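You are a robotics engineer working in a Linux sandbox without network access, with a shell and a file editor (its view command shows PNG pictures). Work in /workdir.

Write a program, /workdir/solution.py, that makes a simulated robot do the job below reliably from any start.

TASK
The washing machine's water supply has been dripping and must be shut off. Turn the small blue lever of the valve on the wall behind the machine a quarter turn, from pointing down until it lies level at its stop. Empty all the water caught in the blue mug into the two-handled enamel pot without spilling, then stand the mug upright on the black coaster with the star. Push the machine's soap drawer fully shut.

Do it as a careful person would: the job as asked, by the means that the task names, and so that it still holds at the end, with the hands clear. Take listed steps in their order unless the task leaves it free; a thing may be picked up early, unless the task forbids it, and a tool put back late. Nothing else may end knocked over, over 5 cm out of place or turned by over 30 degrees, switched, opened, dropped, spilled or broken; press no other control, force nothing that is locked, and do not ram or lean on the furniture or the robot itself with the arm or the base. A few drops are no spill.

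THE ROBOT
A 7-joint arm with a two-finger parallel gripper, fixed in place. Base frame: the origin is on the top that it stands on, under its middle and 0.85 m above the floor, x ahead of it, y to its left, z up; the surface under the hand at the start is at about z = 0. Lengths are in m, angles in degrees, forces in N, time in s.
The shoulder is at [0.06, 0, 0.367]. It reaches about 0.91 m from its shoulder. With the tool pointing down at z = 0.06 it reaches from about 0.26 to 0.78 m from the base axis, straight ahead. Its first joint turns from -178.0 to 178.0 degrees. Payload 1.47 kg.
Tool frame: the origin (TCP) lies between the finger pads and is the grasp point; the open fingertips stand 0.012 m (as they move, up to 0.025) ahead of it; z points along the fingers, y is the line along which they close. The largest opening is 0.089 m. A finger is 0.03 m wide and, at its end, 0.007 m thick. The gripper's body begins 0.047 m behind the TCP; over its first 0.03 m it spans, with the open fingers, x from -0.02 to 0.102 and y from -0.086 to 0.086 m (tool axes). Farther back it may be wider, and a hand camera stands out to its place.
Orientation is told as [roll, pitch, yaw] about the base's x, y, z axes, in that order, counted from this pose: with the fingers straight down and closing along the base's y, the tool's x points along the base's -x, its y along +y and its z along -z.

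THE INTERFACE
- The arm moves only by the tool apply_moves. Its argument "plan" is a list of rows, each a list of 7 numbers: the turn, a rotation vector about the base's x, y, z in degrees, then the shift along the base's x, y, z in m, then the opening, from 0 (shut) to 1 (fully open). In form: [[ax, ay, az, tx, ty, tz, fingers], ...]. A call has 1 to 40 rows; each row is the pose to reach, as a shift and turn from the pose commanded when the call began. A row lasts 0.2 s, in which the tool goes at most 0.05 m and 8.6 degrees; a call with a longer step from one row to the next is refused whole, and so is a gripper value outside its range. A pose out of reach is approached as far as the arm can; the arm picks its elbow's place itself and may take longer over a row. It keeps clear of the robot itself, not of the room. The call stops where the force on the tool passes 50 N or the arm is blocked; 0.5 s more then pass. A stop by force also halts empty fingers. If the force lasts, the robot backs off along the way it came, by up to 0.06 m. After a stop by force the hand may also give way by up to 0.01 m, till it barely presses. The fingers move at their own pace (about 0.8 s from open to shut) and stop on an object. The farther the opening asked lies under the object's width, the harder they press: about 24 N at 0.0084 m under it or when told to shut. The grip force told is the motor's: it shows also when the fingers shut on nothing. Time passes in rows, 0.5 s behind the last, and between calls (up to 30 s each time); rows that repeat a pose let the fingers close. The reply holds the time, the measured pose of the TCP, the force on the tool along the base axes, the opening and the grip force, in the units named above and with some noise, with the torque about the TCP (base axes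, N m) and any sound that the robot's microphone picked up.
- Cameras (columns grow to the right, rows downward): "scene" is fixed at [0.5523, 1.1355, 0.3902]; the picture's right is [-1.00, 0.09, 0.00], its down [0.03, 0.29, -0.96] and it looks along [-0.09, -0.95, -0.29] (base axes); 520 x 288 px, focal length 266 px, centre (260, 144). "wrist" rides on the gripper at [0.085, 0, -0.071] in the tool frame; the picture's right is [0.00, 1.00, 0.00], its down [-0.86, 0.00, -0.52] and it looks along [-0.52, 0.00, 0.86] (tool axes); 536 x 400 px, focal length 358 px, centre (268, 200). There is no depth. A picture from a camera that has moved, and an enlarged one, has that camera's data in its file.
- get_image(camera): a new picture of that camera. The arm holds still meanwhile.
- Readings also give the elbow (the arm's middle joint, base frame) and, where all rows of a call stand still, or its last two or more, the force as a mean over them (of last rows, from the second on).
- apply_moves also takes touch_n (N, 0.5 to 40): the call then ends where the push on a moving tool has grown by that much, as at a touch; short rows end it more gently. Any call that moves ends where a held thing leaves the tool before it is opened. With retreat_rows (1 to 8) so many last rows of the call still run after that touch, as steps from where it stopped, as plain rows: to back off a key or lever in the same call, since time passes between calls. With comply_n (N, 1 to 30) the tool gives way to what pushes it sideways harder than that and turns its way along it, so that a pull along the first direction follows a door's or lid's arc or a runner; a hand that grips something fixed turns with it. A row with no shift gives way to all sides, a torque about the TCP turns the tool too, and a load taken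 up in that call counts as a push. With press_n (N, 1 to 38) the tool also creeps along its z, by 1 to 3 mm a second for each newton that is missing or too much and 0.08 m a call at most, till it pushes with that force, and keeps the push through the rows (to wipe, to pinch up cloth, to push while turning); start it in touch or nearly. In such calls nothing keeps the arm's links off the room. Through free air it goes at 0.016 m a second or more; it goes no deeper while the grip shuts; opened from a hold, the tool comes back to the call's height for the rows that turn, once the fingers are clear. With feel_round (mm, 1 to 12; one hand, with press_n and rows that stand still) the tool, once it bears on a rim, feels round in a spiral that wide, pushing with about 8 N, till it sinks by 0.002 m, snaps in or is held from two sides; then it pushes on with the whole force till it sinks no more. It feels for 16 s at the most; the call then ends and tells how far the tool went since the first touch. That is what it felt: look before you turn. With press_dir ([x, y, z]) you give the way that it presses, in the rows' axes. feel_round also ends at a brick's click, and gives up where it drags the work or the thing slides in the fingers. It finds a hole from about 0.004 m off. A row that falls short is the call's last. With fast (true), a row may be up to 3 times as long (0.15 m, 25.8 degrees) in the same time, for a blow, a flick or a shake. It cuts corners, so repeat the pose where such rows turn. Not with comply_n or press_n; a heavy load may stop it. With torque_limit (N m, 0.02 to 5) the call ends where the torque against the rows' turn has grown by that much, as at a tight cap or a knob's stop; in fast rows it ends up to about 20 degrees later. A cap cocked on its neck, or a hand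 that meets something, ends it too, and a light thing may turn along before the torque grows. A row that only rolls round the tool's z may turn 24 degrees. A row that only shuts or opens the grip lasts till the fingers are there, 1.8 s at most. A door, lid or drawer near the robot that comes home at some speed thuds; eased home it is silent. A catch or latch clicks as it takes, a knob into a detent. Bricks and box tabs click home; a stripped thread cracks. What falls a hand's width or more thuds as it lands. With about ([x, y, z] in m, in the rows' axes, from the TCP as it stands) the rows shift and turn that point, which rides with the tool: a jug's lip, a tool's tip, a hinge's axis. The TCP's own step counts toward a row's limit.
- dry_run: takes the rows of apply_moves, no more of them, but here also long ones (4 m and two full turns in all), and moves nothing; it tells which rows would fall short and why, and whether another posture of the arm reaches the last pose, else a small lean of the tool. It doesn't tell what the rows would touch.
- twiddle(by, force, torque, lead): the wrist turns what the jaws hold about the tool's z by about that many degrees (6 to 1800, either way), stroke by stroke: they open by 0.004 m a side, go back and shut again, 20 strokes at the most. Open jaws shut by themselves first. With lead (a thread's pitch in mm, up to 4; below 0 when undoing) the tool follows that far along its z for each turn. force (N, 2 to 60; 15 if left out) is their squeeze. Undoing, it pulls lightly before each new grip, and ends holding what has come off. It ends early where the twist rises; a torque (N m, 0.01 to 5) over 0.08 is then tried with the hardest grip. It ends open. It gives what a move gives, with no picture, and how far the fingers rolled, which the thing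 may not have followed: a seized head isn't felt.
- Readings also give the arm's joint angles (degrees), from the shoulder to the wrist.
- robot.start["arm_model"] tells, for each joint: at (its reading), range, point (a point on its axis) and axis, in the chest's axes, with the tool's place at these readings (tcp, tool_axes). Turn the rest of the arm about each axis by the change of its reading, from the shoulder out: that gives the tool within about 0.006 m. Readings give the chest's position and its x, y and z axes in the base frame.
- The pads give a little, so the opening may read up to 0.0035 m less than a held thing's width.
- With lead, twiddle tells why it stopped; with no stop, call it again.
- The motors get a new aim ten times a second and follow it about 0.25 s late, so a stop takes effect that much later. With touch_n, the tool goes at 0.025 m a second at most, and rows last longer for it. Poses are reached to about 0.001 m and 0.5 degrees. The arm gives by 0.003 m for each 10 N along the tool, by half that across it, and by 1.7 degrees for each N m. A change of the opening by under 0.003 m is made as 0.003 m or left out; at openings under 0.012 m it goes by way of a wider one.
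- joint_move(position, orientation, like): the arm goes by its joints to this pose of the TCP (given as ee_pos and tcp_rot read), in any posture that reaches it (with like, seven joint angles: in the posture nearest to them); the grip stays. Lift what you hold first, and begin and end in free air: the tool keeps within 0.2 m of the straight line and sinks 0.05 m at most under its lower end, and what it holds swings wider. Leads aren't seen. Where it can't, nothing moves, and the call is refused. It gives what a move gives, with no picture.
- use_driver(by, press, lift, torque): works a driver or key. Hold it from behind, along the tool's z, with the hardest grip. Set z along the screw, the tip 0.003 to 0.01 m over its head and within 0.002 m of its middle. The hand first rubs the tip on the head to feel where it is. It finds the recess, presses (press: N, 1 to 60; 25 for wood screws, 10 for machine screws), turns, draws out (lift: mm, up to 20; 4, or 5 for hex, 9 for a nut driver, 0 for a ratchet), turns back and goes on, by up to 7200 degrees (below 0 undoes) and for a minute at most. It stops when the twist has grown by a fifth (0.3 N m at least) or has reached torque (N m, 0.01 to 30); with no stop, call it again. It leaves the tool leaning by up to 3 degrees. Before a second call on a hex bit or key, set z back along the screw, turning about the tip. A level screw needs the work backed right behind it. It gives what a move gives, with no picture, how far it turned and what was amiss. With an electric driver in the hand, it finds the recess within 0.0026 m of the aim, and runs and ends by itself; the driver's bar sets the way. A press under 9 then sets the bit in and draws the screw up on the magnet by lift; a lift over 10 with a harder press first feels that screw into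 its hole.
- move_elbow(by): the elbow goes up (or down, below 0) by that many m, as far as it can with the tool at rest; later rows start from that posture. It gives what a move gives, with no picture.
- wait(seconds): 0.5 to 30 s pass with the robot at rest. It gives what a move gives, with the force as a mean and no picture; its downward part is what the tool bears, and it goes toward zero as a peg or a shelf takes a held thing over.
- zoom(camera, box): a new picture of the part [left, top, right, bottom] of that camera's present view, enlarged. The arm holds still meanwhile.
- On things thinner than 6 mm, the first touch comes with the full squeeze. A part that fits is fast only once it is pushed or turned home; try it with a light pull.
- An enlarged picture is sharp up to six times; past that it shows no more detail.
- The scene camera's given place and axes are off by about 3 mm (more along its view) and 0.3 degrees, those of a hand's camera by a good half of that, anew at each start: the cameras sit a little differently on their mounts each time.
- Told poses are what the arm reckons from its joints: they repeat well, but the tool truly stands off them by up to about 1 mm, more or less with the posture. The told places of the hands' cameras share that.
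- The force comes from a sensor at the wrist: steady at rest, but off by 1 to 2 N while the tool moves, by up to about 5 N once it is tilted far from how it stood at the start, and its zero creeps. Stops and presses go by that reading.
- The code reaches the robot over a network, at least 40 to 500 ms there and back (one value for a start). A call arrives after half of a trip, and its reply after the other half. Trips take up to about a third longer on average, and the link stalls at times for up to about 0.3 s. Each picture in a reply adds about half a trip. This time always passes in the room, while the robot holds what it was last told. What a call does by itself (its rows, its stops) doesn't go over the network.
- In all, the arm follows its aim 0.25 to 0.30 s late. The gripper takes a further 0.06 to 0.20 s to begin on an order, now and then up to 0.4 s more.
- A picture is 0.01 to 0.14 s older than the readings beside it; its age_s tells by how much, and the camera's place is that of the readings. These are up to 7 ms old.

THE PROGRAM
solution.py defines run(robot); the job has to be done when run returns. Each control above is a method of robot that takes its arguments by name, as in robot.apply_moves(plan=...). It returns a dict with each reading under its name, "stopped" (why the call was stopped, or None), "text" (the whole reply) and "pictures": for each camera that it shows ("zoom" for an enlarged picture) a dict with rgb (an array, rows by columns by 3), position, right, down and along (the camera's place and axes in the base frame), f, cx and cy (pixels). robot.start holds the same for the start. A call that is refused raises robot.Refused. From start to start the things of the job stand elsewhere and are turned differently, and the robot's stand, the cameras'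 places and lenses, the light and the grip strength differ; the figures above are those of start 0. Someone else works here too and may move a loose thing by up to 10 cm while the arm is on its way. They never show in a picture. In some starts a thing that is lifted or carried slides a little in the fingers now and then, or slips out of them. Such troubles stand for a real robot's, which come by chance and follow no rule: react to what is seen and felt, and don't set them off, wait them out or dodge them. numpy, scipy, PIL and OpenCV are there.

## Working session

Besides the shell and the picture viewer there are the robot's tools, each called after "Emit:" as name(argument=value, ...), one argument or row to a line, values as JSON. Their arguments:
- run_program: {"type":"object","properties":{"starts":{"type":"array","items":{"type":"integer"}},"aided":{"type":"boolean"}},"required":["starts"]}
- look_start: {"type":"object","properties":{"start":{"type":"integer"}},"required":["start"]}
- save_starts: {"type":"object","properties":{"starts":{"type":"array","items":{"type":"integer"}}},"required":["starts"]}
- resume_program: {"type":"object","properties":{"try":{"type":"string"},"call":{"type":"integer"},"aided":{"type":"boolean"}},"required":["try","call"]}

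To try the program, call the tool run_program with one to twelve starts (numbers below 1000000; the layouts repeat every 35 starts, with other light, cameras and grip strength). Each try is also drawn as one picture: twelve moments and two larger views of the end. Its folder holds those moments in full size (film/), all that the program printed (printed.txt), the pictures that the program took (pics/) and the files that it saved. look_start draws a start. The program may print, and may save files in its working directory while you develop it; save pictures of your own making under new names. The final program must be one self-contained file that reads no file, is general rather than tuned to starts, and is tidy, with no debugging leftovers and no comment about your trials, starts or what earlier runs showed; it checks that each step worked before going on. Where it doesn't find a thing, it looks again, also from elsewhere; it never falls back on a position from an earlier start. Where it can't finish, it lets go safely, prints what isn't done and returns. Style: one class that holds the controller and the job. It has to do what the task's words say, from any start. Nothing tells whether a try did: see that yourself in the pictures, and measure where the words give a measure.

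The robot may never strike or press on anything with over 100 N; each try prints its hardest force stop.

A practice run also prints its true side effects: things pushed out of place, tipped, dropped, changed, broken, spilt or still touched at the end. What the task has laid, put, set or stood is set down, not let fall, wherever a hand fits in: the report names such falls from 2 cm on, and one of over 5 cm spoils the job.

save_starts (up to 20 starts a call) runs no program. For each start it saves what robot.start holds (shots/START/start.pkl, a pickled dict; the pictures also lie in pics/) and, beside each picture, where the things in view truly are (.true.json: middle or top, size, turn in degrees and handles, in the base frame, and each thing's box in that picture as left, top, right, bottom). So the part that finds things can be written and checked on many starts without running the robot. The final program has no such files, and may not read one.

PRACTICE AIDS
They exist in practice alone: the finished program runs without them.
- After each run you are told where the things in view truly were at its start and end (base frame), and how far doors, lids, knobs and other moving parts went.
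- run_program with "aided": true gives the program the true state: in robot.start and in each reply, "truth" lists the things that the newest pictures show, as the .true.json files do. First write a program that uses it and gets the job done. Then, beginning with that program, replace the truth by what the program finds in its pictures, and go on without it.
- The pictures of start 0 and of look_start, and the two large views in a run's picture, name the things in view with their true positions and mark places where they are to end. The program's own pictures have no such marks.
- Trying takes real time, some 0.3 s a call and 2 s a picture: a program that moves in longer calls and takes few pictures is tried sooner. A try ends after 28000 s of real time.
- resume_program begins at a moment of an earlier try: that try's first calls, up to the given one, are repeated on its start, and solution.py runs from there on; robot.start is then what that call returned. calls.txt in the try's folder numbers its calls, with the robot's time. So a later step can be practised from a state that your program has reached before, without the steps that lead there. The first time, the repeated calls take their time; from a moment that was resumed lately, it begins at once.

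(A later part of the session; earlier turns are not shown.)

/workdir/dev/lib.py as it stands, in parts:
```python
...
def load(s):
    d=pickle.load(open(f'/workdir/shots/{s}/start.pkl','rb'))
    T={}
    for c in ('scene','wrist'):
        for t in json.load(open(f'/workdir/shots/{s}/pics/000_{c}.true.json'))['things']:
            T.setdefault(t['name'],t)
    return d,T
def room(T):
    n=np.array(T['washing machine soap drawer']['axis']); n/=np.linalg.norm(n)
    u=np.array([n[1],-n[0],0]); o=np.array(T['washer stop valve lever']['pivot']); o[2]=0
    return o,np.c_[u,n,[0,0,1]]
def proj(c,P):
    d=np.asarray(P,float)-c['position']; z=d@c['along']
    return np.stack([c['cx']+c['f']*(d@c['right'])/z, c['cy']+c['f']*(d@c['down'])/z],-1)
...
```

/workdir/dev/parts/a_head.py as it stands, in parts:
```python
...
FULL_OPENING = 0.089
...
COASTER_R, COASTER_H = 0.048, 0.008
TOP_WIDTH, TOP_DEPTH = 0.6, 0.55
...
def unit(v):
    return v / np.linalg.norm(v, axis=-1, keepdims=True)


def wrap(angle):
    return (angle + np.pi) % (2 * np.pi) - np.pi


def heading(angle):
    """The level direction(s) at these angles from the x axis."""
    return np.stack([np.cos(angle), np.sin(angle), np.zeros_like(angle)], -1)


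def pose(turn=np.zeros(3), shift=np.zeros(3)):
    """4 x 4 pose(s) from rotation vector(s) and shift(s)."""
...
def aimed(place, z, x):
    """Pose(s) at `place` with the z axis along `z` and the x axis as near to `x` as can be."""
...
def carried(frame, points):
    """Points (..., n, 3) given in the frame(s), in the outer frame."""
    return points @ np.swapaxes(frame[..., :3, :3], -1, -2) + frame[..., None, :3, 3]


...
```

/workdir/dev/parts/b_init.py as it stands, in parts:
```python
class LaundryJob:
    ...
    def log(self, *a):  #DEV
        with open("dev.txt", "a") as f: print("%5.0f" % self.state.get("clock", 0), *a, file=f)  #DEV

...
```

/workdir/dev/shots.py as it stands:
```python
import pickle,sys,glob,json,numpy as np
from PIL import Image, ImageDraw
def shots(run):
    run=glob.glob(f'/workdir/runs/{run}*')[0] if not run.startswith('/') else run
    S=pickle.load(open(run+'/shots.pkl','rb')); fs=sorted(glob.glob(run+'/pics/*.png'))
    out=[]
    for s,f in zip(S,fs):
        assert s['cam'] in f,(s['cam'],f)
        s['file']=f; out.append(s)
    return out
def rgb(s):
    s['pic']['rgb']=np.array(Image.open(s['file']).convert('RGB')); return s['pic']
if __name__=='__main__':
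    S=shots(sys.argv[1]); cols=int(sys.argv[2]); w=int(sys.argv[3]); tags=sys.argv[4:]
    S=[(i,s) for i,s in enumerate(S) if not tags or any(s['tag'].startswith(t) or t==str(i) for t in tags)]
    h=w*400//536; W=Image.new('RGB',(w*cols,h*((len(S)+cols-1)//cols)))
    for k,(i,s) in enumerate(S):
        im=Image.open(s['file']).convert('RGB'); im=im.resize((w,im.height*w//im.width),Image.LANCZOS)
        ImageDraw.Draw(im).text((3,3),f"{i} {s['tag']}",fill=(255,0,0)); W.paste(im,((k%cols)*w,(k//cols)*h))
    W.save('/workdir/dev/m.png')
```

View /workdir/dev/m.png

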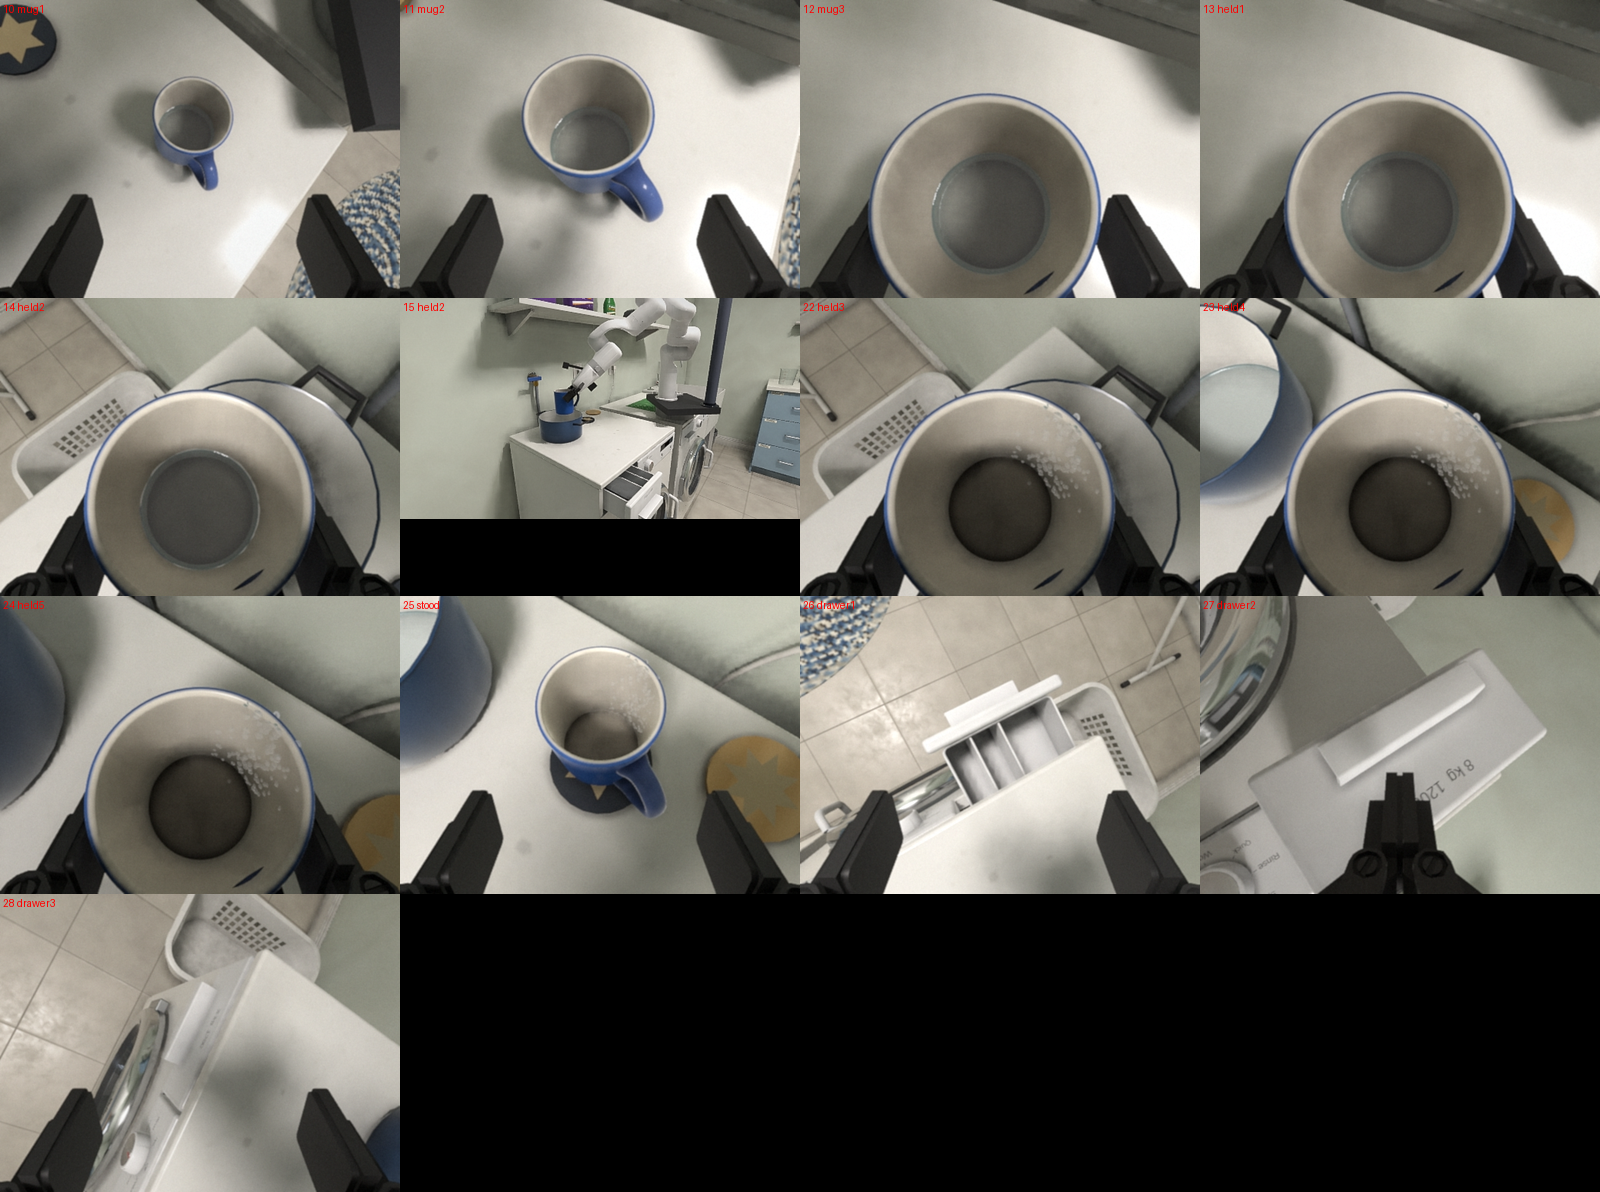

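```bash
cd /workdir/dev; cat offl.py; cat > parts/a2_vision.py <<'E'
def project(picture, points):
    """Where points lie in the picture (column, row); far outside it for those behind the camera."""
    seen = (points - picture["position"]) @ np.array([picture["right"], picture["down"], picture["along"]]).T
    depth = np.where(seen[..., 2:] > 0.01, seen[..., 2:], 1e-6)
    return seen[..., :2] / depth * picture["f"] + (picture["cx"] - 0.5, picture["cy"] - 0.5)


def rays(picture, pixels):
    offset = (pixels - (picture["cx"] - 0.5, picture["cy"] - 0.5)) / picture["f"]
    return unit(picture["along"] + offset @ np.array([picture["right"], picture["down"]]))


def read(picture, layer, pixels):
    """A layer of the picture at these pixels; not a number where it shows nothing of the room."""
    where = np.clip(pixels, -9, 9999).astype(np.float32).reshape(-1, pixels.shape[-2], 2)
    values = cv2.remap(picture[layer], where, None, cv2.INTER_LINEAR, borderValue=(np.nan,) * 4)
    return values.reshape(pixels.shape[:-1])


def probe(picture, layer, points):
    return read(picture, layer, project(picture, points))


def develop(picture, hidden=()):
    """Add the layers that things are found in. `hidden` lists point sets whose outlines are blanked."""
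    blank = np.zeros(picture["rgb"].shape[:2], np.uint8)
    for points in hidden:
        cv2.fillConvexPoly(blank, cv2.convexHull(project(picture, points).round().astype(np.int32)), 1)
    colour = np.log(cv2.GaussianBlur(picture["rgb"].astype(np.float32), (0, 0), 0.7) + 15)
    light, blue = colour.mean(2), colour[..., 2] - colour[..., 0]
    blue -= np.median(blue[light >= np.percentile(light, 65)])
    layers = {"light": light, "blue": blue, "glaze": blue - 0.5 * light}
    return {**picture, **{name: np.where(blank, np.nan, layer) for name, layer in layers.items()}}


def grid(frame, half_x, half_y, pitch):
    """Points that cover the xy plane of a frame, indexed by x, then y."""
    x, y = (np.arange(-round(half / pitch), round(half / pitch) + 1) * pitch for half in (half_x, half_y))
    return frame[:3, 3] + x[:, None, None] * frame[:3, 0] + y[None, :, None] * frame[:3, 1]


def peaks(score, count, apart):
    """The indices of the highest local maxima."""
    found = np.argwhere((score == ndimage.maximum_filter(score, apart)) & (score > 0))
    return [tuple(i) for i in found[np.argsort(-score[tuple(found.T)])[:count]]]


def wall_heading(pictures):
    """The direction that the room's level edges share, up to quarter turns."""
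    angles, votes = np.radians(np.arange(0, 90, 0.1)), 0
    for picture in pictures:
        found = cv2.createLineSegmentDetector().detect(cv2.cvtColor(picture["rgb"], cv2.COLOR_RGB2GRAY))[0]
        if found is not None:
            ends = found.reshape(-1, 2, 2)
            length = np.linalg.norm(ends[:, 1] - ends[:, 0], axis=1)
            normals = unit(np.cross(*np.swapaxes(rays(picture, ends), 0, 1)))
            weight = np.maximum(length - 12, 0) * np.hypot(normals[:, 0], normals[:, 1])
            miss = wrap(4 * (np.arctan2(normals[:, 1], normals[:, 0]) - angles[:, None])) / 4
            votes = votes + np.exp(-0.5 * (miss / np.radians(1.0)) ** 2) @ weight
    return angles[np.argmax(votes)]


def edge_along(picture, points, direction):
    """How clearly (0 to 1) the picture has an edge at these points that runs in this direction."""
    pixels = project(picture, points)
    ahead = unit(project(picture, points + 0.002 * direction) - pixels + 1e-9)
    slopes = [np.hypot(*(read(picture, layer, pixels + step) - read(picture, layer, pixels - step)
                         for layer in ("light", "blue"))) for step in (1.2 * ahead[..., ::-1] * (1, -1), 1.2 * ahead)]
    return np.clip((slopes[0] - slopes[1]) / 0.1, 0, 1)


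def find_top(pictures, eye, near=None):
    """The pose of the washing machine's top: a bright, plain rectangle of its size beside the robot.

    Its y axis points out of the wall, to the side of the fixed camera at `eye`."""
    pitch, best = 0.004, (0, None)
    first = wall_heading(pictures)
    for yaw in first + np.array([0, np.pi / 2]):
        frame = pose(Z * yaw)
        points = grid(frame, 1.1, 0.8, pitch)
        weights = [np.linalg.norm(points - p["position"], axis=-1) ** -1.5 for p in pictures]

        def merged(maps, unseen):
            total = sum(np.where(np.isnan(m), 0, w) for m, w in zip(maps, weights))
            return (sum(np.nan_to_num(m) * w for m, w in zip(maps, weights)) + 0.05 * unseen) / (total + 0.05)

        size = round(TOP_WIDTH / pitch), round(TOP_DEPTH / pitch)
        score = 0
        for axis in (0, 1):
            edges = merged([edge_along(p, points, frame[:3, axis]) for p in pictures], 0.15)
            lines = ndimage.uniform_filter1d(ndimage.gaussian_filter1d(edges, 1.0, 1 - axis), size[axis], axis)
            score = score + sum(np.sqrt(np.abs(np.roll(lines, s * size[1 - axis] // 2, 1 - axis))) for s in (-1, 1)) / 4
            score = score - ndimage.uniform_filter(edges, np.subtract(size, 12))
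        bright = [np.clip((probe(p, "light", points) - np.nanpercentile(p["light"], 90)) / 0.5 + 1, 0, 1) for p in pictures]
        score = score + 0.5 * ndimage.uniform_filter(merged(bright, 0.4), size)
        beside, before = np.abs(points @ frame[:3, 0]), np.abs(points @ frame[:3, 1])
        score[(beside < TOP_WIDTH / 2) | (beside > 0.8) | (before > TOP_DEPTH / 2 + 0.05)] = 0
        if near is not None:
            score[np.linalg.norm(points - near, axis=-1) > 0.06] = 0
        i = np.unravel_index(score.argmax(), score.shape)
        if score[i] > best[0]:
            best = score[i], pose(Z * (yaw + np.pi * ((eye - points[i]) @ frame[:3, 1] < 0)), points[i])
    return best


def fingers(tool, opening):
    """The corners of both fingers, with their knuckles."""
    tip = 0.027 - 0.013 * (opening / FULL_OPENING) ** 2
    corners = [(x, opening / 2 + y, z) for x in (-0.017, 0.017)
               for y, z in ((-0.002, tip), (0.011, tip), (0.03, -0.035), (-0.002, -0.035))]
    return [carried(tool, np.array(corners) * (1, side, 1)) for side in (-1, 1)]


E
cat > vis.py <<'E'
import numpy as np, cv2, types, warnings, time, sys
warnings.simplefilter('ignore'); np.set_printoptions(precision=4,suppress=True,linewidth=200)
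from lib import load, room
import shots as SH
from scipy.spatial.transform import Rotation
m=types.ModuleType('m'); exec(open('/workdir/dev/parts/a_head.py').read()+open('/workdir/dev/parts/a2_vision.py').read(),m.__dict__)
def tool_of(d):
    t=m.pose(shift=d['ee_pos']); t[:3,:3]=Rotation.from_euler('xyz',d['tcp_rot'],degrees=True).as_matrix()@m.TOOL_AT_REST; return t
def start(s):
    d,T=load(s); P=d['pictures']
    return d,T,m.develop(P['scene']),m.develop(P['wrist'],m.fingers(tool_of(d),d['opening']))
def true_room(T):
    o,R=room(T); return m.aimed(o-0.13*R[:,0]+0.245*R[:,1],m.Z,R[:,0])
def shot(s,opening=None):
    c=SH.rgb(s)
    if opening is None: opening=s.get('opening',0 if s['tag'] in('valve2','valve3','valve4','drawer2') else 0.078 if s['hold'] is not None else 0.089)
    return m.develop(c,m.fingers(s['tool'],opening) if s['cam']=='wrist' else ())
def show(p,curves=(),k=1):
    im=p['rgb'].copy(); im[np.isnan(p['light'])]//=2; im[np.isnan(p['light']),0]+=60
    im=cv2.resize(im,None,fx=k,fy=k,interpolation=cv2.INTER_CUBIC)
    for c,col in curves:
        uv=(m.project(p,c) if c.shape[-1]==3 else c)
        for u in ((uv+0.5)*k-0.5):
            if np.abs(u).max()<5000: cv2.circle(im,(int(round(u[0])),int(round(u[1]))),1 if k>1 else 0,col,-1)
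    return im
def tile(ims,cols,w=None):
    if w: ims=[cv2.resize(i,(w,i.shape[0]*w//i.shape[1]),interpolation=cv2.INTER_AREA) for i in ims]
    h=max(i.shape[0] for i in ims); w=max(i.shape[1] for i in ims); W=np.zeros((h*((len(ims)+cols-1)//cols),w*cols,3),np.uint8)
    for k,i in enumerate(ims): W[(k//cols)*h:(k//cols)*h+i.shape[0],(k%cols)*w:(k%cols)*w+i.shape[1]]=i
    cv2.imwrite('/workdir/dev/m.png',W[...,::-1])
E
cat > t_top.py <<'E'
from vis import *
for s in range(40):
    d,T,sc,wr=start(s); R=true_room(T); t=time.time(); out=[]
    for P in ([sc,wr],[sc]):
        q,F=m.find_top(P,sc['position']); e=np.linalg.inv(R)@F
        out.append('%.2f %s %5.1f'%(q,(e[:2,3]*1000).round().astype(int),np.degrees(np.arctan2(e[1,0],e[0,0]))))
    print(s,' | '.join(out),'eye',(np.linalg.inv(R)@[*sc['position'],1])[:3].round(1),'%.1fs'%(time.time()-t))
E
OMP_NUM_THREADS=1 python3 t_top.py
```

```text
# offline stand-in for the robot: kinematics only
import sys, time, pickle, json, numpy as np, importlib.util
sys.path.insert(0,'/workdir/dev')
from lib import load, room
def mod(path='/workdir/solution.py'):
    sp=importlib.util.spec_from_file_location('sol',path); m=importlib.util.module_from_spec(sp); sp.loader.exec_module(m); return m
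0 0.83 [ 0 14]   0.1 | 0.78 [ 1 15]   0.2 eye [0.7 0.6 0.4] 0.9s
1 0.93 [2 1]   0.0 | 0.90 [3 7]   0.2 eye [0.4 0.8 0.5] 0.9s
2 0.92 [-3  9]   0.0 | 0.90 [-6 22]   0.1 eye [0.2 0.9 0.5] 0.9s
3 0.87 [-3  5]   0.0 | 0.80 [-2 -1]   0.2 eye [0.8 0.4 0.4] 0.9s
4 0.84 [ 2 16]  -0.1 | 0.83 [ 1 15]  -0.3 eye [0.7 0.6 0.4] 0.9s
5 0.84 [-2  6]   0.1 | 0.84 [-1  4]   0.4 eye [0.5 0.8 0.5] 0.9s
6 0.86 [-6 -7]   0.0 | 0.83 [ -3 -10]  -0.4 eye [0.9 0.2 0.4] 0.9s
7 0.86 [-3  7]  -0.2 | 0.81 [-4  3]  -0.3 eye [0.9 0.2 0.4] 0.9s
8 0.81 [6 8]   0.1 | 0.79 [ 7 12]   0.2 eye [0.4 0.9 0.4] 0.9s
9 0.95 [2 6]   0.1 | 0.90 [2 3]   0.2 eye [0.3 0.9 0.5] 0.9s
10 0.91 [-6  2]   0.2 | 0.88 [-2  3]   0.2 eye [0.5 0.8 0.5] 0.9s
11 0.86 [3 3]  -0.2 | 0.85 [4 1]  -0.0 eye [0.9 0.2 0.5] 0.9s
12 0.97 [-2  4]  -0.1 | 0.93 [-3  7]  -0.2 eye [0.9 0.3 0.5] 0.8s
13 0.79 [-3  9]   0.0 | 0.75 [3 8]   0.4 eye [-0.3  0.8  0.5] 0.9s
14 0.93 [-1  7]  -0.2 | 0.91 [4 9]   0.0 eye [0.6 0.8 0.4] 0.8s
15 0.88 [-1  7]  -0.2 | 0.81 [5 8]   0.4 eye [0.7 0.5 0.5] 0.8s
16 0.86 [2 2]   0.1 | 0.78 [4 3]  -0.3 eye [0.9 0.2 0.5] 0.9s
17 0.87 [-1  7]  -0.2 | 0.88 [-1 13]  -0.4 eye [0.2 0.9 0.5] 0.8s
18 0.85 [-7  4]  -0.1 | 0.86 [-7  1]   0.0 eye [0.5 0.7 0.5] 0.8s
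19 0.96 [-3  7]   0.2 | 0.94 [-4  1]   0.0 eye [0.9 0.2 0.4] 0.8s
20 0.86 [ 3 24]   0.4 | 0.91 [ 5 20]  -0.1 eye [0.3 0.9 0.4] 0.8s
21 0.91 [-2  9]   0.0 | 0.83 [ 3 14]   0.1 eye [0.5 0.8 0.4] 0.8s
22 0.99 [-7  5]   0.0 | 0.93 [-8  7]  -0.3 eye [0.6 0.6 0.6] 0.8s
23 0.89 [-3  7]  -0.1 | 0.88 [-3  8]  -0.4 eye [0.9 0.3 0.5] 0.7s
24 0.95 [ 1 -1]  -0.2 | 0.92 [2 9]   0.0 eye [0.4 0.8 0.5] 0.8s
25 0.92 [-1  4]   0.3 | 0.92 [-2  4]  -0.1 eye [0.7 0.6 0.4] 0.7s
26 0.92 [5 7]  -0.1 | 0.86 [ 9 13]  -0.3 eye [0.7 0.6 0.5] 0.7s
27 0.85 [-6  1]  -0.0 | 0.86 [-6  0]  -0.1 eye [0.7 0.6 0.5] 0.9s
28 0.87 [1 7]  -0.2 | 0.82 [-2  8]  -0.1 eye [0.5 0.7 0.5] 0.8s
29 0.82 [5 8]  -0.1 | 0.84 [5 9]  -0.0 eye [0.7 0.5 0.5] 0.8s
30 0.88 [-2 11]   0.2 | 0.91 [ 2 11]   0.2 eye [-0.1  0.9  0.6] 0.8s
31 0.91 [ 8 -1]   0.0 | 0.93 [12 -4]   0.1 eye [-0.4  1.1  0.7] 0.8s
32 0.88 [0 4]  -0.1 | 0.85 [10 -7]   0.5 eye [1.  1.2 0.9] 0.8s
33 0.88 [-2 10]  -0.1 | 0.91 [-2 10]  -0.1 eye [0.6 0.7 0.5] 0.9s
34 0.95 [ 0 10]   0.1 | 0.97 [ 0 13]  -0.0 eye [0.6 0.7 0.4] 1.0s
35 0.99 [-4  8]  -0.1 | 0.94 [-9  7]  -0.2 eye [0.3 0.9 0.4] 0.9s
36 0.95 [-2  4]  -0.1 | 0.89 [-5  4]   0.4 eye [0.6 0.7 0.5] 0.9s
37 0.79 [-7  8]  -0.1 | 0.76 [-12  11]  -0.3 eye [0.8 0.2 0.5] 1.0s
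38 0.91 [2 3]   0.2 | 0.91 [10  2]   0.1 eye [-0.   0.9  0.5] 1.0s
39 0.84 [2 8]  -0.1 | 0.85 [1 7]  -0.3 eye [0.8 0.1 0.6] 1.1s
```

```bash
cd /workdir/dev; cat > parts/a3_vision.py <<'E'
def circle(radius, height=0.0, count=90):
    return radius * heading(np.arange(count) * 2 * np.pi / count) + height * Z


def fit_loops(pictures, loops, start, reaches, stiffness=0.0):
    """Fit closed outlines to edges. `loops(values)` lists them as (layer, sign of its outward step, points).

    Gives the values, and for each outline how many of its points were in view and how many lie on an edge."""
    values = start = np.array(start, float)
    for reach in reaches:
        traced = []
        for picture in pictures:
            for layer, sign, points in loops(values):
                pixels = project(picture, points)
                normals = unit(np.roll(pixels, 1, 0) - np.roll(pixels, -1, 0) + 1e-9)[:, ::-1] * (1, -1)
                normals *= np.sign((normals * (pixels - pixels.mean(0))).sum())
                steps = np.arange(-reach - 1.5, reach + 1.6, 0.25)
                profile = sign * read(picture, layer, pixels[:, None] + steps[:, None] * normals[:, None])
                rise, steps = profile[:, 12:] - profile[:, :-12], steps[6:-6]
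                shown = np.isfinite(rise[:, len(steps) // 2])
                best = np.nan_to_num(rise * (1 - 0.4 * (steps / reach) ** 2)).argmax(1)
                clear = shown & (rise[np.arange(len(best)), best] > 0.05)
                traced.append((picture, pixels + steps[best, None] * normals, normals, clear, shown))

        def misses(values):
            outlines = loops(values) * len(pictures)
            return [((project(p, points) - found) * normals).sum(1)[clear]
                    for (p, found, normals, clear, _), (_, _, points) in zip(traced, outlines)]

        values = optimize.least_squares(lambda v: np.concatenate(misses(v) + [(v - start) * stiffness]), values,
                                        loss="cauchy", f_scale=max(reach / 6, 0.6), x_scale="jac", max_nfev=30).x
    return values, [(t[4].sum(), (np.abs(miss) < 1.2).sum()) for t, miss in zip(traced, misses(values))]


def ring_places(picture, layer, radius, height, room):
    """The likeliest places on the top for a level ring across which the layer rises outward."""
    pitch = 0.002
    points = grid(pose(shift=height * Z) @ room, TOP_WIDTH / 2 + 0.1, TOP_DEPTH / 2 + 0.1, pitch)
    slopes = np.nan_to_num(np.gradient(cv2.GaussianBlur(probe(picture, layer, points), (5, 5), 0.8)))
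    slopes /= np.hypot(*slopes) + 0.03
    size = round(radius / pitch) + 4
    offsets = np.mgrid[-size:size + 1, -size:size + 1] * pitch
    distance = np.hypot(*offsets) + 1e-9
    ring = np.exp(-0.5 * ((distance - radius) / 0.0015) ** 2)
    score = sum(cv2.filter2D(s, -1, ring * o / distance / ring.sum()) for s, o in zip(slopes, offsets))
    inner = (slice(45, -45),) * 2
    return [points[inner][i] for i in peaks(score[inner], 4, 9)]


def fit_ring(picture, layer, radius, centre, reach=0.008):
    """Fit a level ring near `centre`; gives its centre, the share of it in view and the share of that on an edge."""
    scale = picture["f"] / np.linalg.norm(centre - picture["position"])
    values, [(shown, hits)] = fit_loops([picture], lambda v: [(layer, 1, v + circle(radius))], centre,
                                        (max(reach * scale, 4), 4, 2.5), np.array([1, 1, 300]))
    return values, shown / 90, hits / max(shown, 1)


def typical(picture, layer, points, percent=50):
    values = probe(picture, layer, points)
    values = values[np.isfinite(values)]
    return np.percentile(values, percent) if len(values) else np.nan


def find_vessel(picture, room, radius, height):
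    """The foot of the blue vessel, pale inside, that has this rim; or None."""
    best = (0, None)
    for place in ring_places(picture, "glaze", radius, height, room):
        rim, shown, hits = fit_ring(picture, "glaze", radius, place)
        wall = np.concatenate([rim + circle(radius + 0.002, -depth) for depth in (0.001, 0.02)])
        contrast = typical(picture, "blue", wall, 85) - typical(picture, "blue", rim + circle(0.8 * radius))
        print("   ", rim, "%.2f %.2f %.2f" % (shown, hits, contrast)) if VERBOSE else 0  #DEV
        if shown > 0.35 and hits > 0.6 and abs(rim[2] - height) < 0.016 and contrast > 0.12:
            best = max(best, (shown * hits, rim - height * Z), key=lambda found: found[0])
    return best[1]


def find_coaster(picture, room):
    """The foot of the black coaster with the pale star; or None."""
    best = (0, None)
    for place in ring_places(picture, "light", COASTER_R, COASTER_H, room):
        face, shown, hits = fit_ring(picture, "light", COASTER_R, place)
        border = face + circle(0.88 * COASTER_R)
        dark = typical(picture, "light", face + circle(1.25 * COASTER_R)) - typical(picture, "light", border)
        star = typical(picture, "light", face + circle(0.25 * COASTER_R)) - typical(picture, "light", border)
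        print("   ", face, "%.2f %.2f %.2f %.2f" % (shown, hits, dark, star)) if VERBOSE else 0  #DEV
        if shown > 0.5 and hits > 0.5 and abs(face[2] - COASTER_H) < 0.016 and dark > 0.5 and star > 0.3:
            best = max(best, (shown * hits, face - COASTER_H * Z), key=lambda found: found[0])
    return best[1]


VERBOSE = False  #DEV
E
sed -i "s#a2_vision.py').read(),#a2_vision.py').read()+open('/workdir/dev/parts/a3_vision.py').read(),#" vis.py
cat > t_cal.py <<'E'
from vis import *
# calibrate ring radii with several views
for run in ['008_start1','009_start0','009_start5','009_start11','009_start20','009_start29','009_start32']:
    S=SH.shots(run); T=[s for s in S if s['tag']=='top2'][0]['truth']
    out=[run]
    for name,R,H,layer,tags in (('mug',0.0375,0.095,'glaze',('mug1','mug2','mug3')),('enamel dye pot',0.092,0.1,'glaze',('top1','top2','front')),('powdered coaster',0.048,0.008,'light',('top1','top2','front'))):
        P=[shot(s) for s in S if s['tag'] in tags]; c=np.array(T[name]['centre']); c[2]=H
        v,st=m.fit_loops(P,lambda v:[(layer,1,v[:3]+m.circle(v[3]))],[*c,R],(25,8,4,2.5),np.array([1,1,1,1]))
        e=(v[:3]-c)@m.pose(m.Z*np.radians(T[name]['yaw']))[:3,:3]
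        out.append('%s R%.4f %s'%((e*1000).round(1),v[3],' '.join('%d/%d'%(b,a) for a,b in st)))
    print(' | '.join(out))
E
python3 t_cal.py
```

```text
008_start1 | [-17.5   3.1   0.3] R0.0385 90/90 75/90 1/42 | [-1.7  3.3 -4.1] R0.0948 67/68 55/55 | [-1.9 -6.4 -8.8] R0.0487 90/90 90/90
009_start0 | [-16.9  -0.1  -0.5] R0.0376 86/90 90/90 5/50 | [-1.4 -1.3 -1. ] R0.0927 85/90 0/0 89/90 | [-3.5  0.6  0.1] R0.0473 90/90 0/0 90/90
009_start5 | [-17.3  -0.3   0.7] R0.0381 90/90 90/90 8/81 | [ 0.9 -1.  -2.9] R0.0941 51/51 19/19 39/39 | [-1.9  0.7 -7.2] R0.0492 89/90 0/0 90/90
009_start11 | [-19.   -2.    0.5] R0.0377 90/90 89/90 2/38 | [-0.7  1.   3.4] R0.0931 40/55 42/52 48/50 | [-6.4  4.6  7.2] R0.0476 90/90 0/0 88/90
009_start20 | [-17.    0.1   1.9] R0.0376 89/90 76/90 2/40 | [-1.8 -0.3  1. ] R0.0932 72/72 12/52 71/71 | [-1.3  3.4  2.6] R0.0477 90/90 0/0 90/90
009_start29 | [-18.2  -0.3   4.1] R0.0375 77/90 90/90 4/51 | [ 0.1 -0.6 -0.1] R0.0933 90/90 6/24 87/90 | [0.8 3.4 0.2] R0.0481 90/90 0/0 90/90
009_start32 | [-18.7   0.9  -1. ] R0.0389 90/90 | [1.2 1.4 3.5] R0.0934 48/57 88/90 77/78 | [ 3.6 -4.5  8.6] R0.0476 88/90 0/0 88/90
```

```bash
cd /workdir/dev; cat >> vis.py <<'E'
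RUNS=['008_start1','009_start0','009_start5','009_start11','009_start20','009_start29','009_start32']
def places(T):
    o={}
    if 'mug' in T: o['mug']=(np.array(T['mug']['centre'])-0.019*m.heading(np.radians(T['mug']['yaw'])))*[1,1,0]
    if 'enamel dye pot' in T: o['pot']=np.array(T['enamel dye pot']['centre'])*[1,1,0]
    if 'powdered coaster' in T: o['coaster']=np.array(T['powdered coaster']['centre'])*[1,1,0]
    return o
def dataset(scene=True,tags=('top','front','mug1','mug2','plate')):
    for s in range(40):
        d,T,sc,wr=start(s); R=m.pose(shift=0.007*true_room(T)[:3,1])@true_room(T)
        if scene: yield f'{s}s',sc,T,R
        yield f'{s}w',wr,T,R
    for run in RUNS:
        for i,s in enumerate(SH.shots(run)):
            if s['tag'].startswith(tags): T=s['truth']; R=m.pose(shift=0.007*true_room(T)[:3,1])@true_room(T); yield f"{run[9:]}/{i}{s['tag']}",shot(s),T,R
E
cat > t_ring.py <<'E'
from vis import *
from collections import Counter
C=Counter(); E={}
for name,p,T,R in dataset():
    P=places(T); out=[]; kind='scene' if name[-1]=='s' else 'wrist'
    for k,r,h,f in (('mug',0.0377,0.095,lambda:m.find_vessel(p,R,0.0377,0.095)),('pot',0.0933,0.1,lambda:m.find_vessel(p,R,0.0933,0.1)),('coaster',0.048,0.008,lambda:m.find_coaster(p,R))):
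        g=f()
        if k not in P:
            if g is not None: out.append(f'{k} unknown truth')
            continue
        vis=np.isfinite(m.probe(p,'light',P[k]+m.circle(r,h))).mean()
        if g is None:
            if vis>0.6: C[kind,k,'miss']+=1; out.append(f'{k} miss {vis:.2f}') if kind=='wrist' else 0
        else:
            e=np.linalg.norm((g-P[k])[:2])
            if e>(0.035 if kind=='scene' else 0.012): out.append(f'{k} WRONG {e:.3f} vis {vis:.2f}'); C[kind,k,'wrong']+=1
            else: C[kind,k,'ok']+=1; E.setdefault((kind,k),[]).append(e)
    if out: print(name,out)
print(sorted(C.items())); print({k:np.percentile(v,[50,95]).round(4) for k,v in E.items()})
E
time OMP_NUM_THREADS=1 python3 t_ring.py
```

```text
0s ['mug WRONG 0.165 vis 1.00']
1s ['mug WRONG 0.188 vis 1.00']
1w ['mug miss 1.00']
2s ['mug WRONG 0.207 vis 1.00']
2w ['mug WRONG 0.339 vis 0.57']
3s ['coaster WRONG 0.037 vis 1.00']
5s ['mug WRONG 0.147 vis 1.00']
6s ['mug WRONG 0.244 vis 1.00']
8s ['mug WRONG 0.182 vis 1.00']
9s ['mug WRONG 0.058 vis 1.00']
10s ['mug WRONG 0.156 vis 1.00']
11s ['mug WRONG 0.319 vis 1.00']
12s ['mug WRONG 0.373 vis 1.00']
12w ['mug WRONG 0.324 vis 1.00']
13s ['mug WRONG 0.109 vis 1.00']
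14s ['mug WRONG 0.185 vis 1.00']
15s ['mug WRONG 0.146 vis 1.00', 'coaster WRONG 0.035 vis 1.00']
16w ['mug WRONG 0.015 vis 0.63']
17s ['mug WRONG 0.072 vis 1.00']
18s ['mug WRONG 0.059 vis 1.00']
19s ['mug WRONG 0.252 vis 1.00']
19w ['mug WRONG 0.294 vis 0.00']
22w ['mug WRONG 0.142 vis 0.00']
23s ['mug WRONG 0.275 vis 1.00']
24s ['mug WRONG 0.134 vis 1.00']
26s ['mug WRONG 0.172 vis 1.00']
26w ['mug WRONG 0.142 vis 0.00']
27s ['mug WRONG 0.311 vis 1.00']
28s ['mug WRONG 0.268 vis 1.00']
28w ['mug miss 1.00']
30s ['mug WRONG 0.080 vis 1.00', 'coaster WRONG 0.076 vis 1.00']
30w ['mug WRONG 0.214 vis 0.00']
31w ['mug WRONG 0.278 vis 0.87']
32s ['mug WRONG 0.253 vis 1.00']
33s ['mug WRONG 0.157 vis 1.00']
34w ['mug WRONG 0.276 vis 1.00']
35s ['mug WRONG 0.103 vis 1.00']
36s ['mug WRONG 0.214 vis 1.00']
37s ['mug WRONG 0.294 vis 1.00']
37w ['mug WRONG 0.291 vis 0.43']
38s ['mug WRONG 0.135 vis 1.00']
39s ['mug WRONG 0.236 vis 1.00']
1/2top1 ['mug WRONG 0.266 vis 1.00']
1/7top2 ['mug WRONG 0.271 vis 0.67']
1/8mug1 ['mug miss 1.00']
0/2top1 ['mug WRONG 0.230 vis 1.00']
0/9top2 ['mug WRONG 0.232 vis 1.00']
0/10mug1 ['mug miss 1.00']
0/11mug2 ['mug miss 1.00']
5/2top1 ['mug WRONG 0.176 vis 1.00']
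5/9top2 ['mug WRONG 0.201 vis 1.00']
11/2top1 ['mug WRONG 0.191 vis 0.49']
11/9top2 ['mug WRONG 0.202 vis 1.00']
20/9top2 ['mug WRONG 0.092 vis 1.00']
20/10mug1 ['mug miss 1.00']
20/11mug2 ['mug miss 1.00']
29/9top2 ['mug WRONG 0.131 vis 0.59']
32/2top1 ['mug WRONG 0.245 vis 0.76']
32/9top2 ['mug WRONG 0.257 vis 0.64']
[(('scene', 'coaster', 'miss'), 7), (('scene', 'coaster', 'ok'), 30), (('scene', 'coaster', 'wrong'), 3), (('scene', 'mug', 'miss'), 9), (('scene', 'mug', 'ok'), 2), (('scene', 'mug', 'wrong'), 29), (('scene', 'pot', 'miss'), 3), (('scene', 'pot', 'ok'), 37), (('wrist', 'coaster', 'ok'), 39), (('wrist', 'mug', 'miss'), 7), (('wrist', 'mug', 'ok'), 26), (('wrist', 'mug', 'wrong'), 22), (('wrist', 'pot', 'ok'), 48)]
{('scene', 'pot'): array([0.0153, 0.0226]), ('wrist', 'mug'): array([0.0025, 0.006 ]), ('wrist', 'pot'): array([0.0021, 0.004 ]), ('wrist', 'coaster'): array([0.0039, 0.0071]), ('scene', 'coaster'): array([0.0126, 0.024 ]), ('scene', 'mug'): array([0.0108, 0.0116])}
real	0m33.418s
user	0m31.650s
sys	0m1.155s
```

```bash
cd /workdir/dev; cat > t_v.py <<'E'
from vis import *
m.VERBOSE=True; ims=[]
for name,p,T,R in dataset():
    if name in sys.argv[1:]:
        print(name,places(T)['mug']); m.find_vessel(p,R,0.0377,0.095)
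        c=m.ring_places(p,'glaze',0.0377,0.095,R)
        ims.append(show(p,[(x+m.circle(0.0377),(255,0,0)) for x in c]))
tile(ims,3)
E
python3 t_v.py 1w 12w 0/2top1 0/11mug2 20/10mug1 0s
```

```text
0s [0.3316 0.1946 0.    ]
    [0.4955 0.2098 0.0955] 1.00 0.93 0.29
    [0.3147 0.4267 0.1117] 1.00 0.56 0.08
    [0.3152 0.4289 0.1499] 1.00 0.87 0.23
    [0.5194 0.3968 0.0952] 1.00 0.39 0.08
1w [0.3237 0.0246 0.    ]
    [ 0.2723 -0.25    0.1162] 0.69 1.00 0.53
    [ 0.4609 -0.0486  0.1963] 1.00 0.46 0.19
    [ 0.5012 -0.3595  0.095 ] 1.00 0.26 0.01
    [ 0.6369 -0.0358  0.0953] 1.00 0.23 0.01
12w [0.3483 0.042  0.    ]
    [ 0.4063 -0.2769  0.1053] 1.00 1.00 0.52
    [ 0.6878 -0.1237  0.0954] 1.00 0.62 0.36
    [ 0.3872 -0.0293  0.1284] 1.00 0.31 0.10
    [ 0.8157 -0.1095  0.0952] 1.00 0.34 0.00
0/2top1 [0.3316 0.1946 0.    ]
    [ 0.4482 -0.0035  0.0974] 1.00 1.00 0.53
    [0.5361 0.2632 0.1742] 1.00 0.40 0.37
    [0.6318 0.3782 0.0515] 1.00 0.44 0.09
    [0.3327 0.1968 0.0968] 1.00 1.00 0.33
0/11mug2 [0.3316 0.1946 0.    ]
    [0.2821 0.1952 0.1005] 1.00 0.18 0.01
    [0.2815 0.2484 0.1115] 0.83 0.17 0.38
    [0.2792 0.2518 0.103 ] 0.81 0.18 0.40
    [0.3718 0.27   0.137 ] 0.40 0.33 0.28
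20/10mug1 [ 0.0324 -0.4534  0.    ]
    [-0.0446 -0.3807  0.0765] 1.00 1.00 0.51
    [-0.013  -0.5152  0.1104] 1.00 0.22 0.05
    [ 0.0885 -0.4961  0.0914] 1.00 0.17 0.02
    [-0.0261 -0.3221  0.0295] 1.00 0.28 0.01
```

View /workdir/dev/m.png

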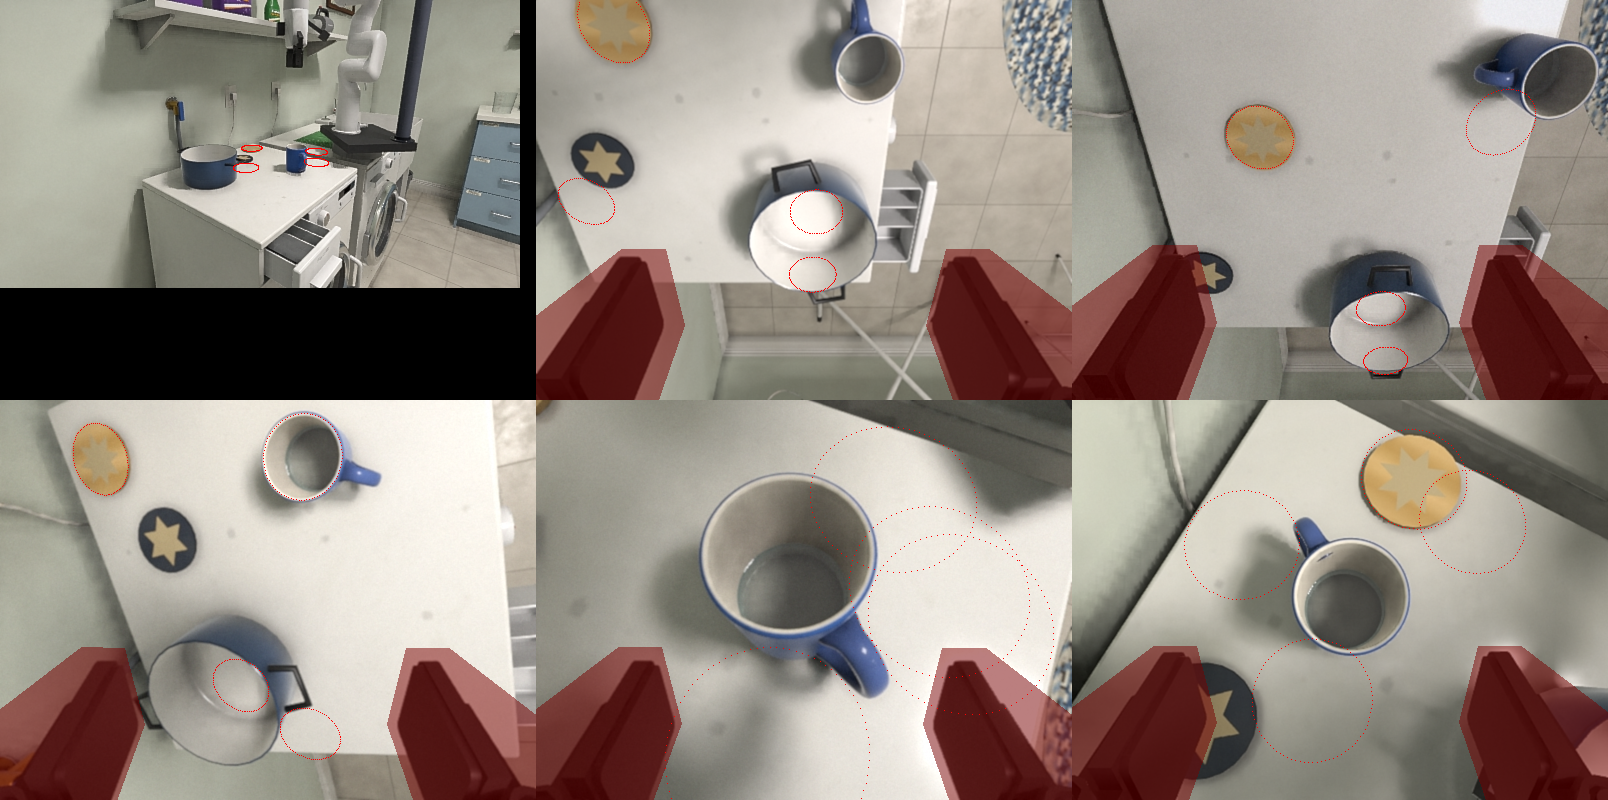

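```bash
cd /workdir/dev; python3 - <<'E'
import re
s=open('parts/a3_vision.py').read()
a=s.index('def ring_places'); b=s.index('def fit_ring')
s=s[:a]+'''def ring_places(picture, layer, radius, height, room):
    """The likeliest places on the top for a level ring across which the layer rises outward."""
    pitch = 0.0015
    size = round(radius / pitch) + 1
    points = grid(pose(shift=height * Z) @ room, TOP_WIDTH / 2 + size * pitch, TOP_DEPTH / 2 + size * pitch, pitch)
    slopes = np.nan_to_num(np.gradient(probe(picture, layer, points)))
    slopes /= np.hypot(*slopes) + 0.03
    score = 0
    for x, y, _ in circle(1, count=40):
        fits = cv2.dilate(np.maximum(float(x) * slopes[0] + float(y) * slopes[1], 0) ** 4, np.ones((2, 2)))
        score = score + np.roll(fits, (-round(x * radius / pitch), -round(y * radius / pitch)), (0, 1))
    inner = (slice(size, -size),) * 2
    return [points[inner][i] for i in peaks(score[inner], 5, 15)]


'''+s[b:]
s=s.replace('''        contrast = typical(picture, "blue", wall, 85) - typical(picture, "blue", rim + circle(0.8 * radius))
''','''        contrast = typical(picture, "blue", wall, 85) - np.fmax(typical(picture, "blue", rim + circle(0.8 * radius)), 0)
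''')
open('parts/a3_vision.py','w').write(s)
E
sed -i 's/in dataset():/in dataset(False):/' t_ring.py; time OMP_NUM_THREADS=1 python3 t_ring.py
```

```text
16w ['mug WRONG 0.015 vis 0.63']
[(('wrist', 'coaster', 'ok'), 39), (('wrist', 'mug', 'ok'), 53), (('wrist', 'mug', 'wrong'), 1), (('wrist', 'pot', 'ok'), 48)]
{('wrist', 'mug'): array([0.0028, 0.0061]), ('wrist', 'pot'): array([0.002, 0.004]), ('wrist', 'coaster'): array([0.0037, 0.0071])}
real	0m46.602s
user	0m45.309s
sys	0m0.904s
```

```bash
cd /workdir/dev; cat > t_hold.py <<'E'
from vis import *
ims=[]
RI,FL=0.0335,0.008
for run in RUNS:
    S=SH.shots(run)
    for i,s in enumerate(S):
        if s['cam']!='wrist' or s['tag'] not in('held1','held3','held5'): continue
        p=m.develop(SH.rgb(s)); f0=s['tool']@np.linalg.inv(s['hold'])
        def frame(v): return f0@m.pose(shift=0.095*m.Z)@m.pose([v[3],v[4],0],v[:3])@m.pose(shift=-0.095*m.Z)
        rim=lambda v:[('glaze',1,m.carried(frame(v),m.circle(0.0377,0.095)))]
        v,st=m.fit_loops([p],rim,np.zeros(5),(50,15,5),np.array([10,10,10,100,20]))
        both=lambda v:rim(v)+[('glaze',-1,m.carried(frame(v),m.circle(RI,v[5])))]
        w,st2=m.fit_loops([p],both,[*v,0.02 if s['tag']=='held1' else FL],(30,12,5,3),np.array([10,10,10,5,5,5]))
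        print(run,s['tag'],(v[:3]*1000).round(1),np.degrees(v[3:]).round(1),[tuple(map(int,a)) for a in st],'|',(w[:3]*1000).round(1),np.degrees(w[3:5]).round(1),(w[5]*1000).round(1),[tuple(map(int,a)) for a in st2])
        if s['tag']!='held5': ims.append(show(p,[(l[2],(255,0,0)) for l in both(w)],2))
tile(ims,4,400)
E
python3 t_hold.py
```

```text
008_start1 held1 [2.2 1.4 3.2] [0.8 1.9] [(67, 67)] | [1.9 1.6 3.1] [0.2 0.6] 30.7 [(67, 67), (63, 57)]
008_start1 held3 [3.  0.4 2.9] [ 2.5 -9.9] [(69, 69)] | [2.2 0.9 2.5] [  0.7 -12.9] 8.0 [(69, 68), (90, 59)]
008_start1 held5 [3.8 1.  3. ] [ 1.8 -8.9] [(69, 69)] | [2.6 1.3 2.4] [  0.8 -12.9] 8.2 [(69, 65), (90, 65)]
009_start0 held1 [12.5  0.4 -1.8] [-3.8 -0.9] [(73, 73)] | [12.8 -0.6 -1.9] [-0. -0.] 30.8 [(73, 73), (90, 85)]
009_start0 held3 [12.5  1.7 -1.9] [-4.4 -0.5] [(73, 73)] | [12.5  0.7 -2.1] [-0.3 -0.9] 8.1 [(73, 73), (90, 89)]
009_start0 held5 [12.3  1.4 -1.8] [-4.1 -0.7] [(73, 73)] | [12.3  0.3 -2. ] [-0.3 -1. ] 8.1 [(73, 73), (90, 89)]
009_start5 held1 [-5.3 -0.  -1.6] [0.  0.5] [(55, 9)] | [-9.6 -0.5 -1.8] [  1.7 -15.6] 21.7 [(52, 9), (90, 18)]
009_start5 held3 [  1.3   1.4 -14.2] [-0.1  0.5] [(63, 15)] | [ -6.1   0.1 -21.3] [4.8 2.7] 9.0 [(58, 23), (90, 17)]
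009_start5 held5 [-11.4   0.3 -20.5] [ -0.2 -19.6] [(55, 17)] | [-13.    0.1 -20.4] [ -0.1 -26.7] 57.9 [(55, 24), (90, 39)]
009_start11 held1 [-2.6 -1.1  0.1] [0.6 1.7] [(63, 63)] | [-3.  -0.8 -0. ] [-0.2  0.3] 30.3 [(63, 63), (61, 37)]
009_start11 held3 [-2.1 -0.1 -0. ] [0.4 1.7] [(63, 62)] | [-2.8  0.1 -0.2] [-0.2 -0.2] 8.3 [(63, 63), (59, 38)]
009_start11 held5 [-1.1  0.   0.1] [0.5 1.9] [(63, 63)] | [-1.9  0.3 -0.1] [-0.4 -0.3] 8.3 [(63, 61), (59, 57)]
009_start20 held1 [3.3 0.1 0.9] [ 0.1 -0.3] [(69, 69)] | [3.5 0.1 1.1] [-0.1  0.5] 30.7 [(69, 69), (67, 61)]
009_start20 held3 [2.9 1.5 1.1] [ 0.  -0.6] [(69, 69)] | [3.  1.6 1.1] [-0.2 -0.4] 8.7 [(69, 69), (67, 42)]
009_start20 held5 [3.  0.4 0.8] [ 0.2 -0.9] [(69, 69)] | [3.3 0.4 0.9] [-0.1 -0.1] 7.9 [(69, 69), (67, 56)]
009_start29 held1 [16.   0.2  2.9] [-1.8  1.5] [(77, 74)] | [15.6 -0.3  3. ] [0.  0.5] 30.8 [(73, 73), (90, 66)]
009_start29 held3 [14.7  0.1  2.6] [-2.5 -0.1] [(75, 75)] | [14.7 -0.6  2.5] [ 0.1 -0.1] 8.1 [(73, 72), (90, 89)]
009_start29 held5 [13.8  0.9  2.9] [-3.  -0.4] [(75, 75)] | [13.9  0.   2.8] [ 0.1 -0.1] 8.1 [(73, 73), (90, 89)]
```

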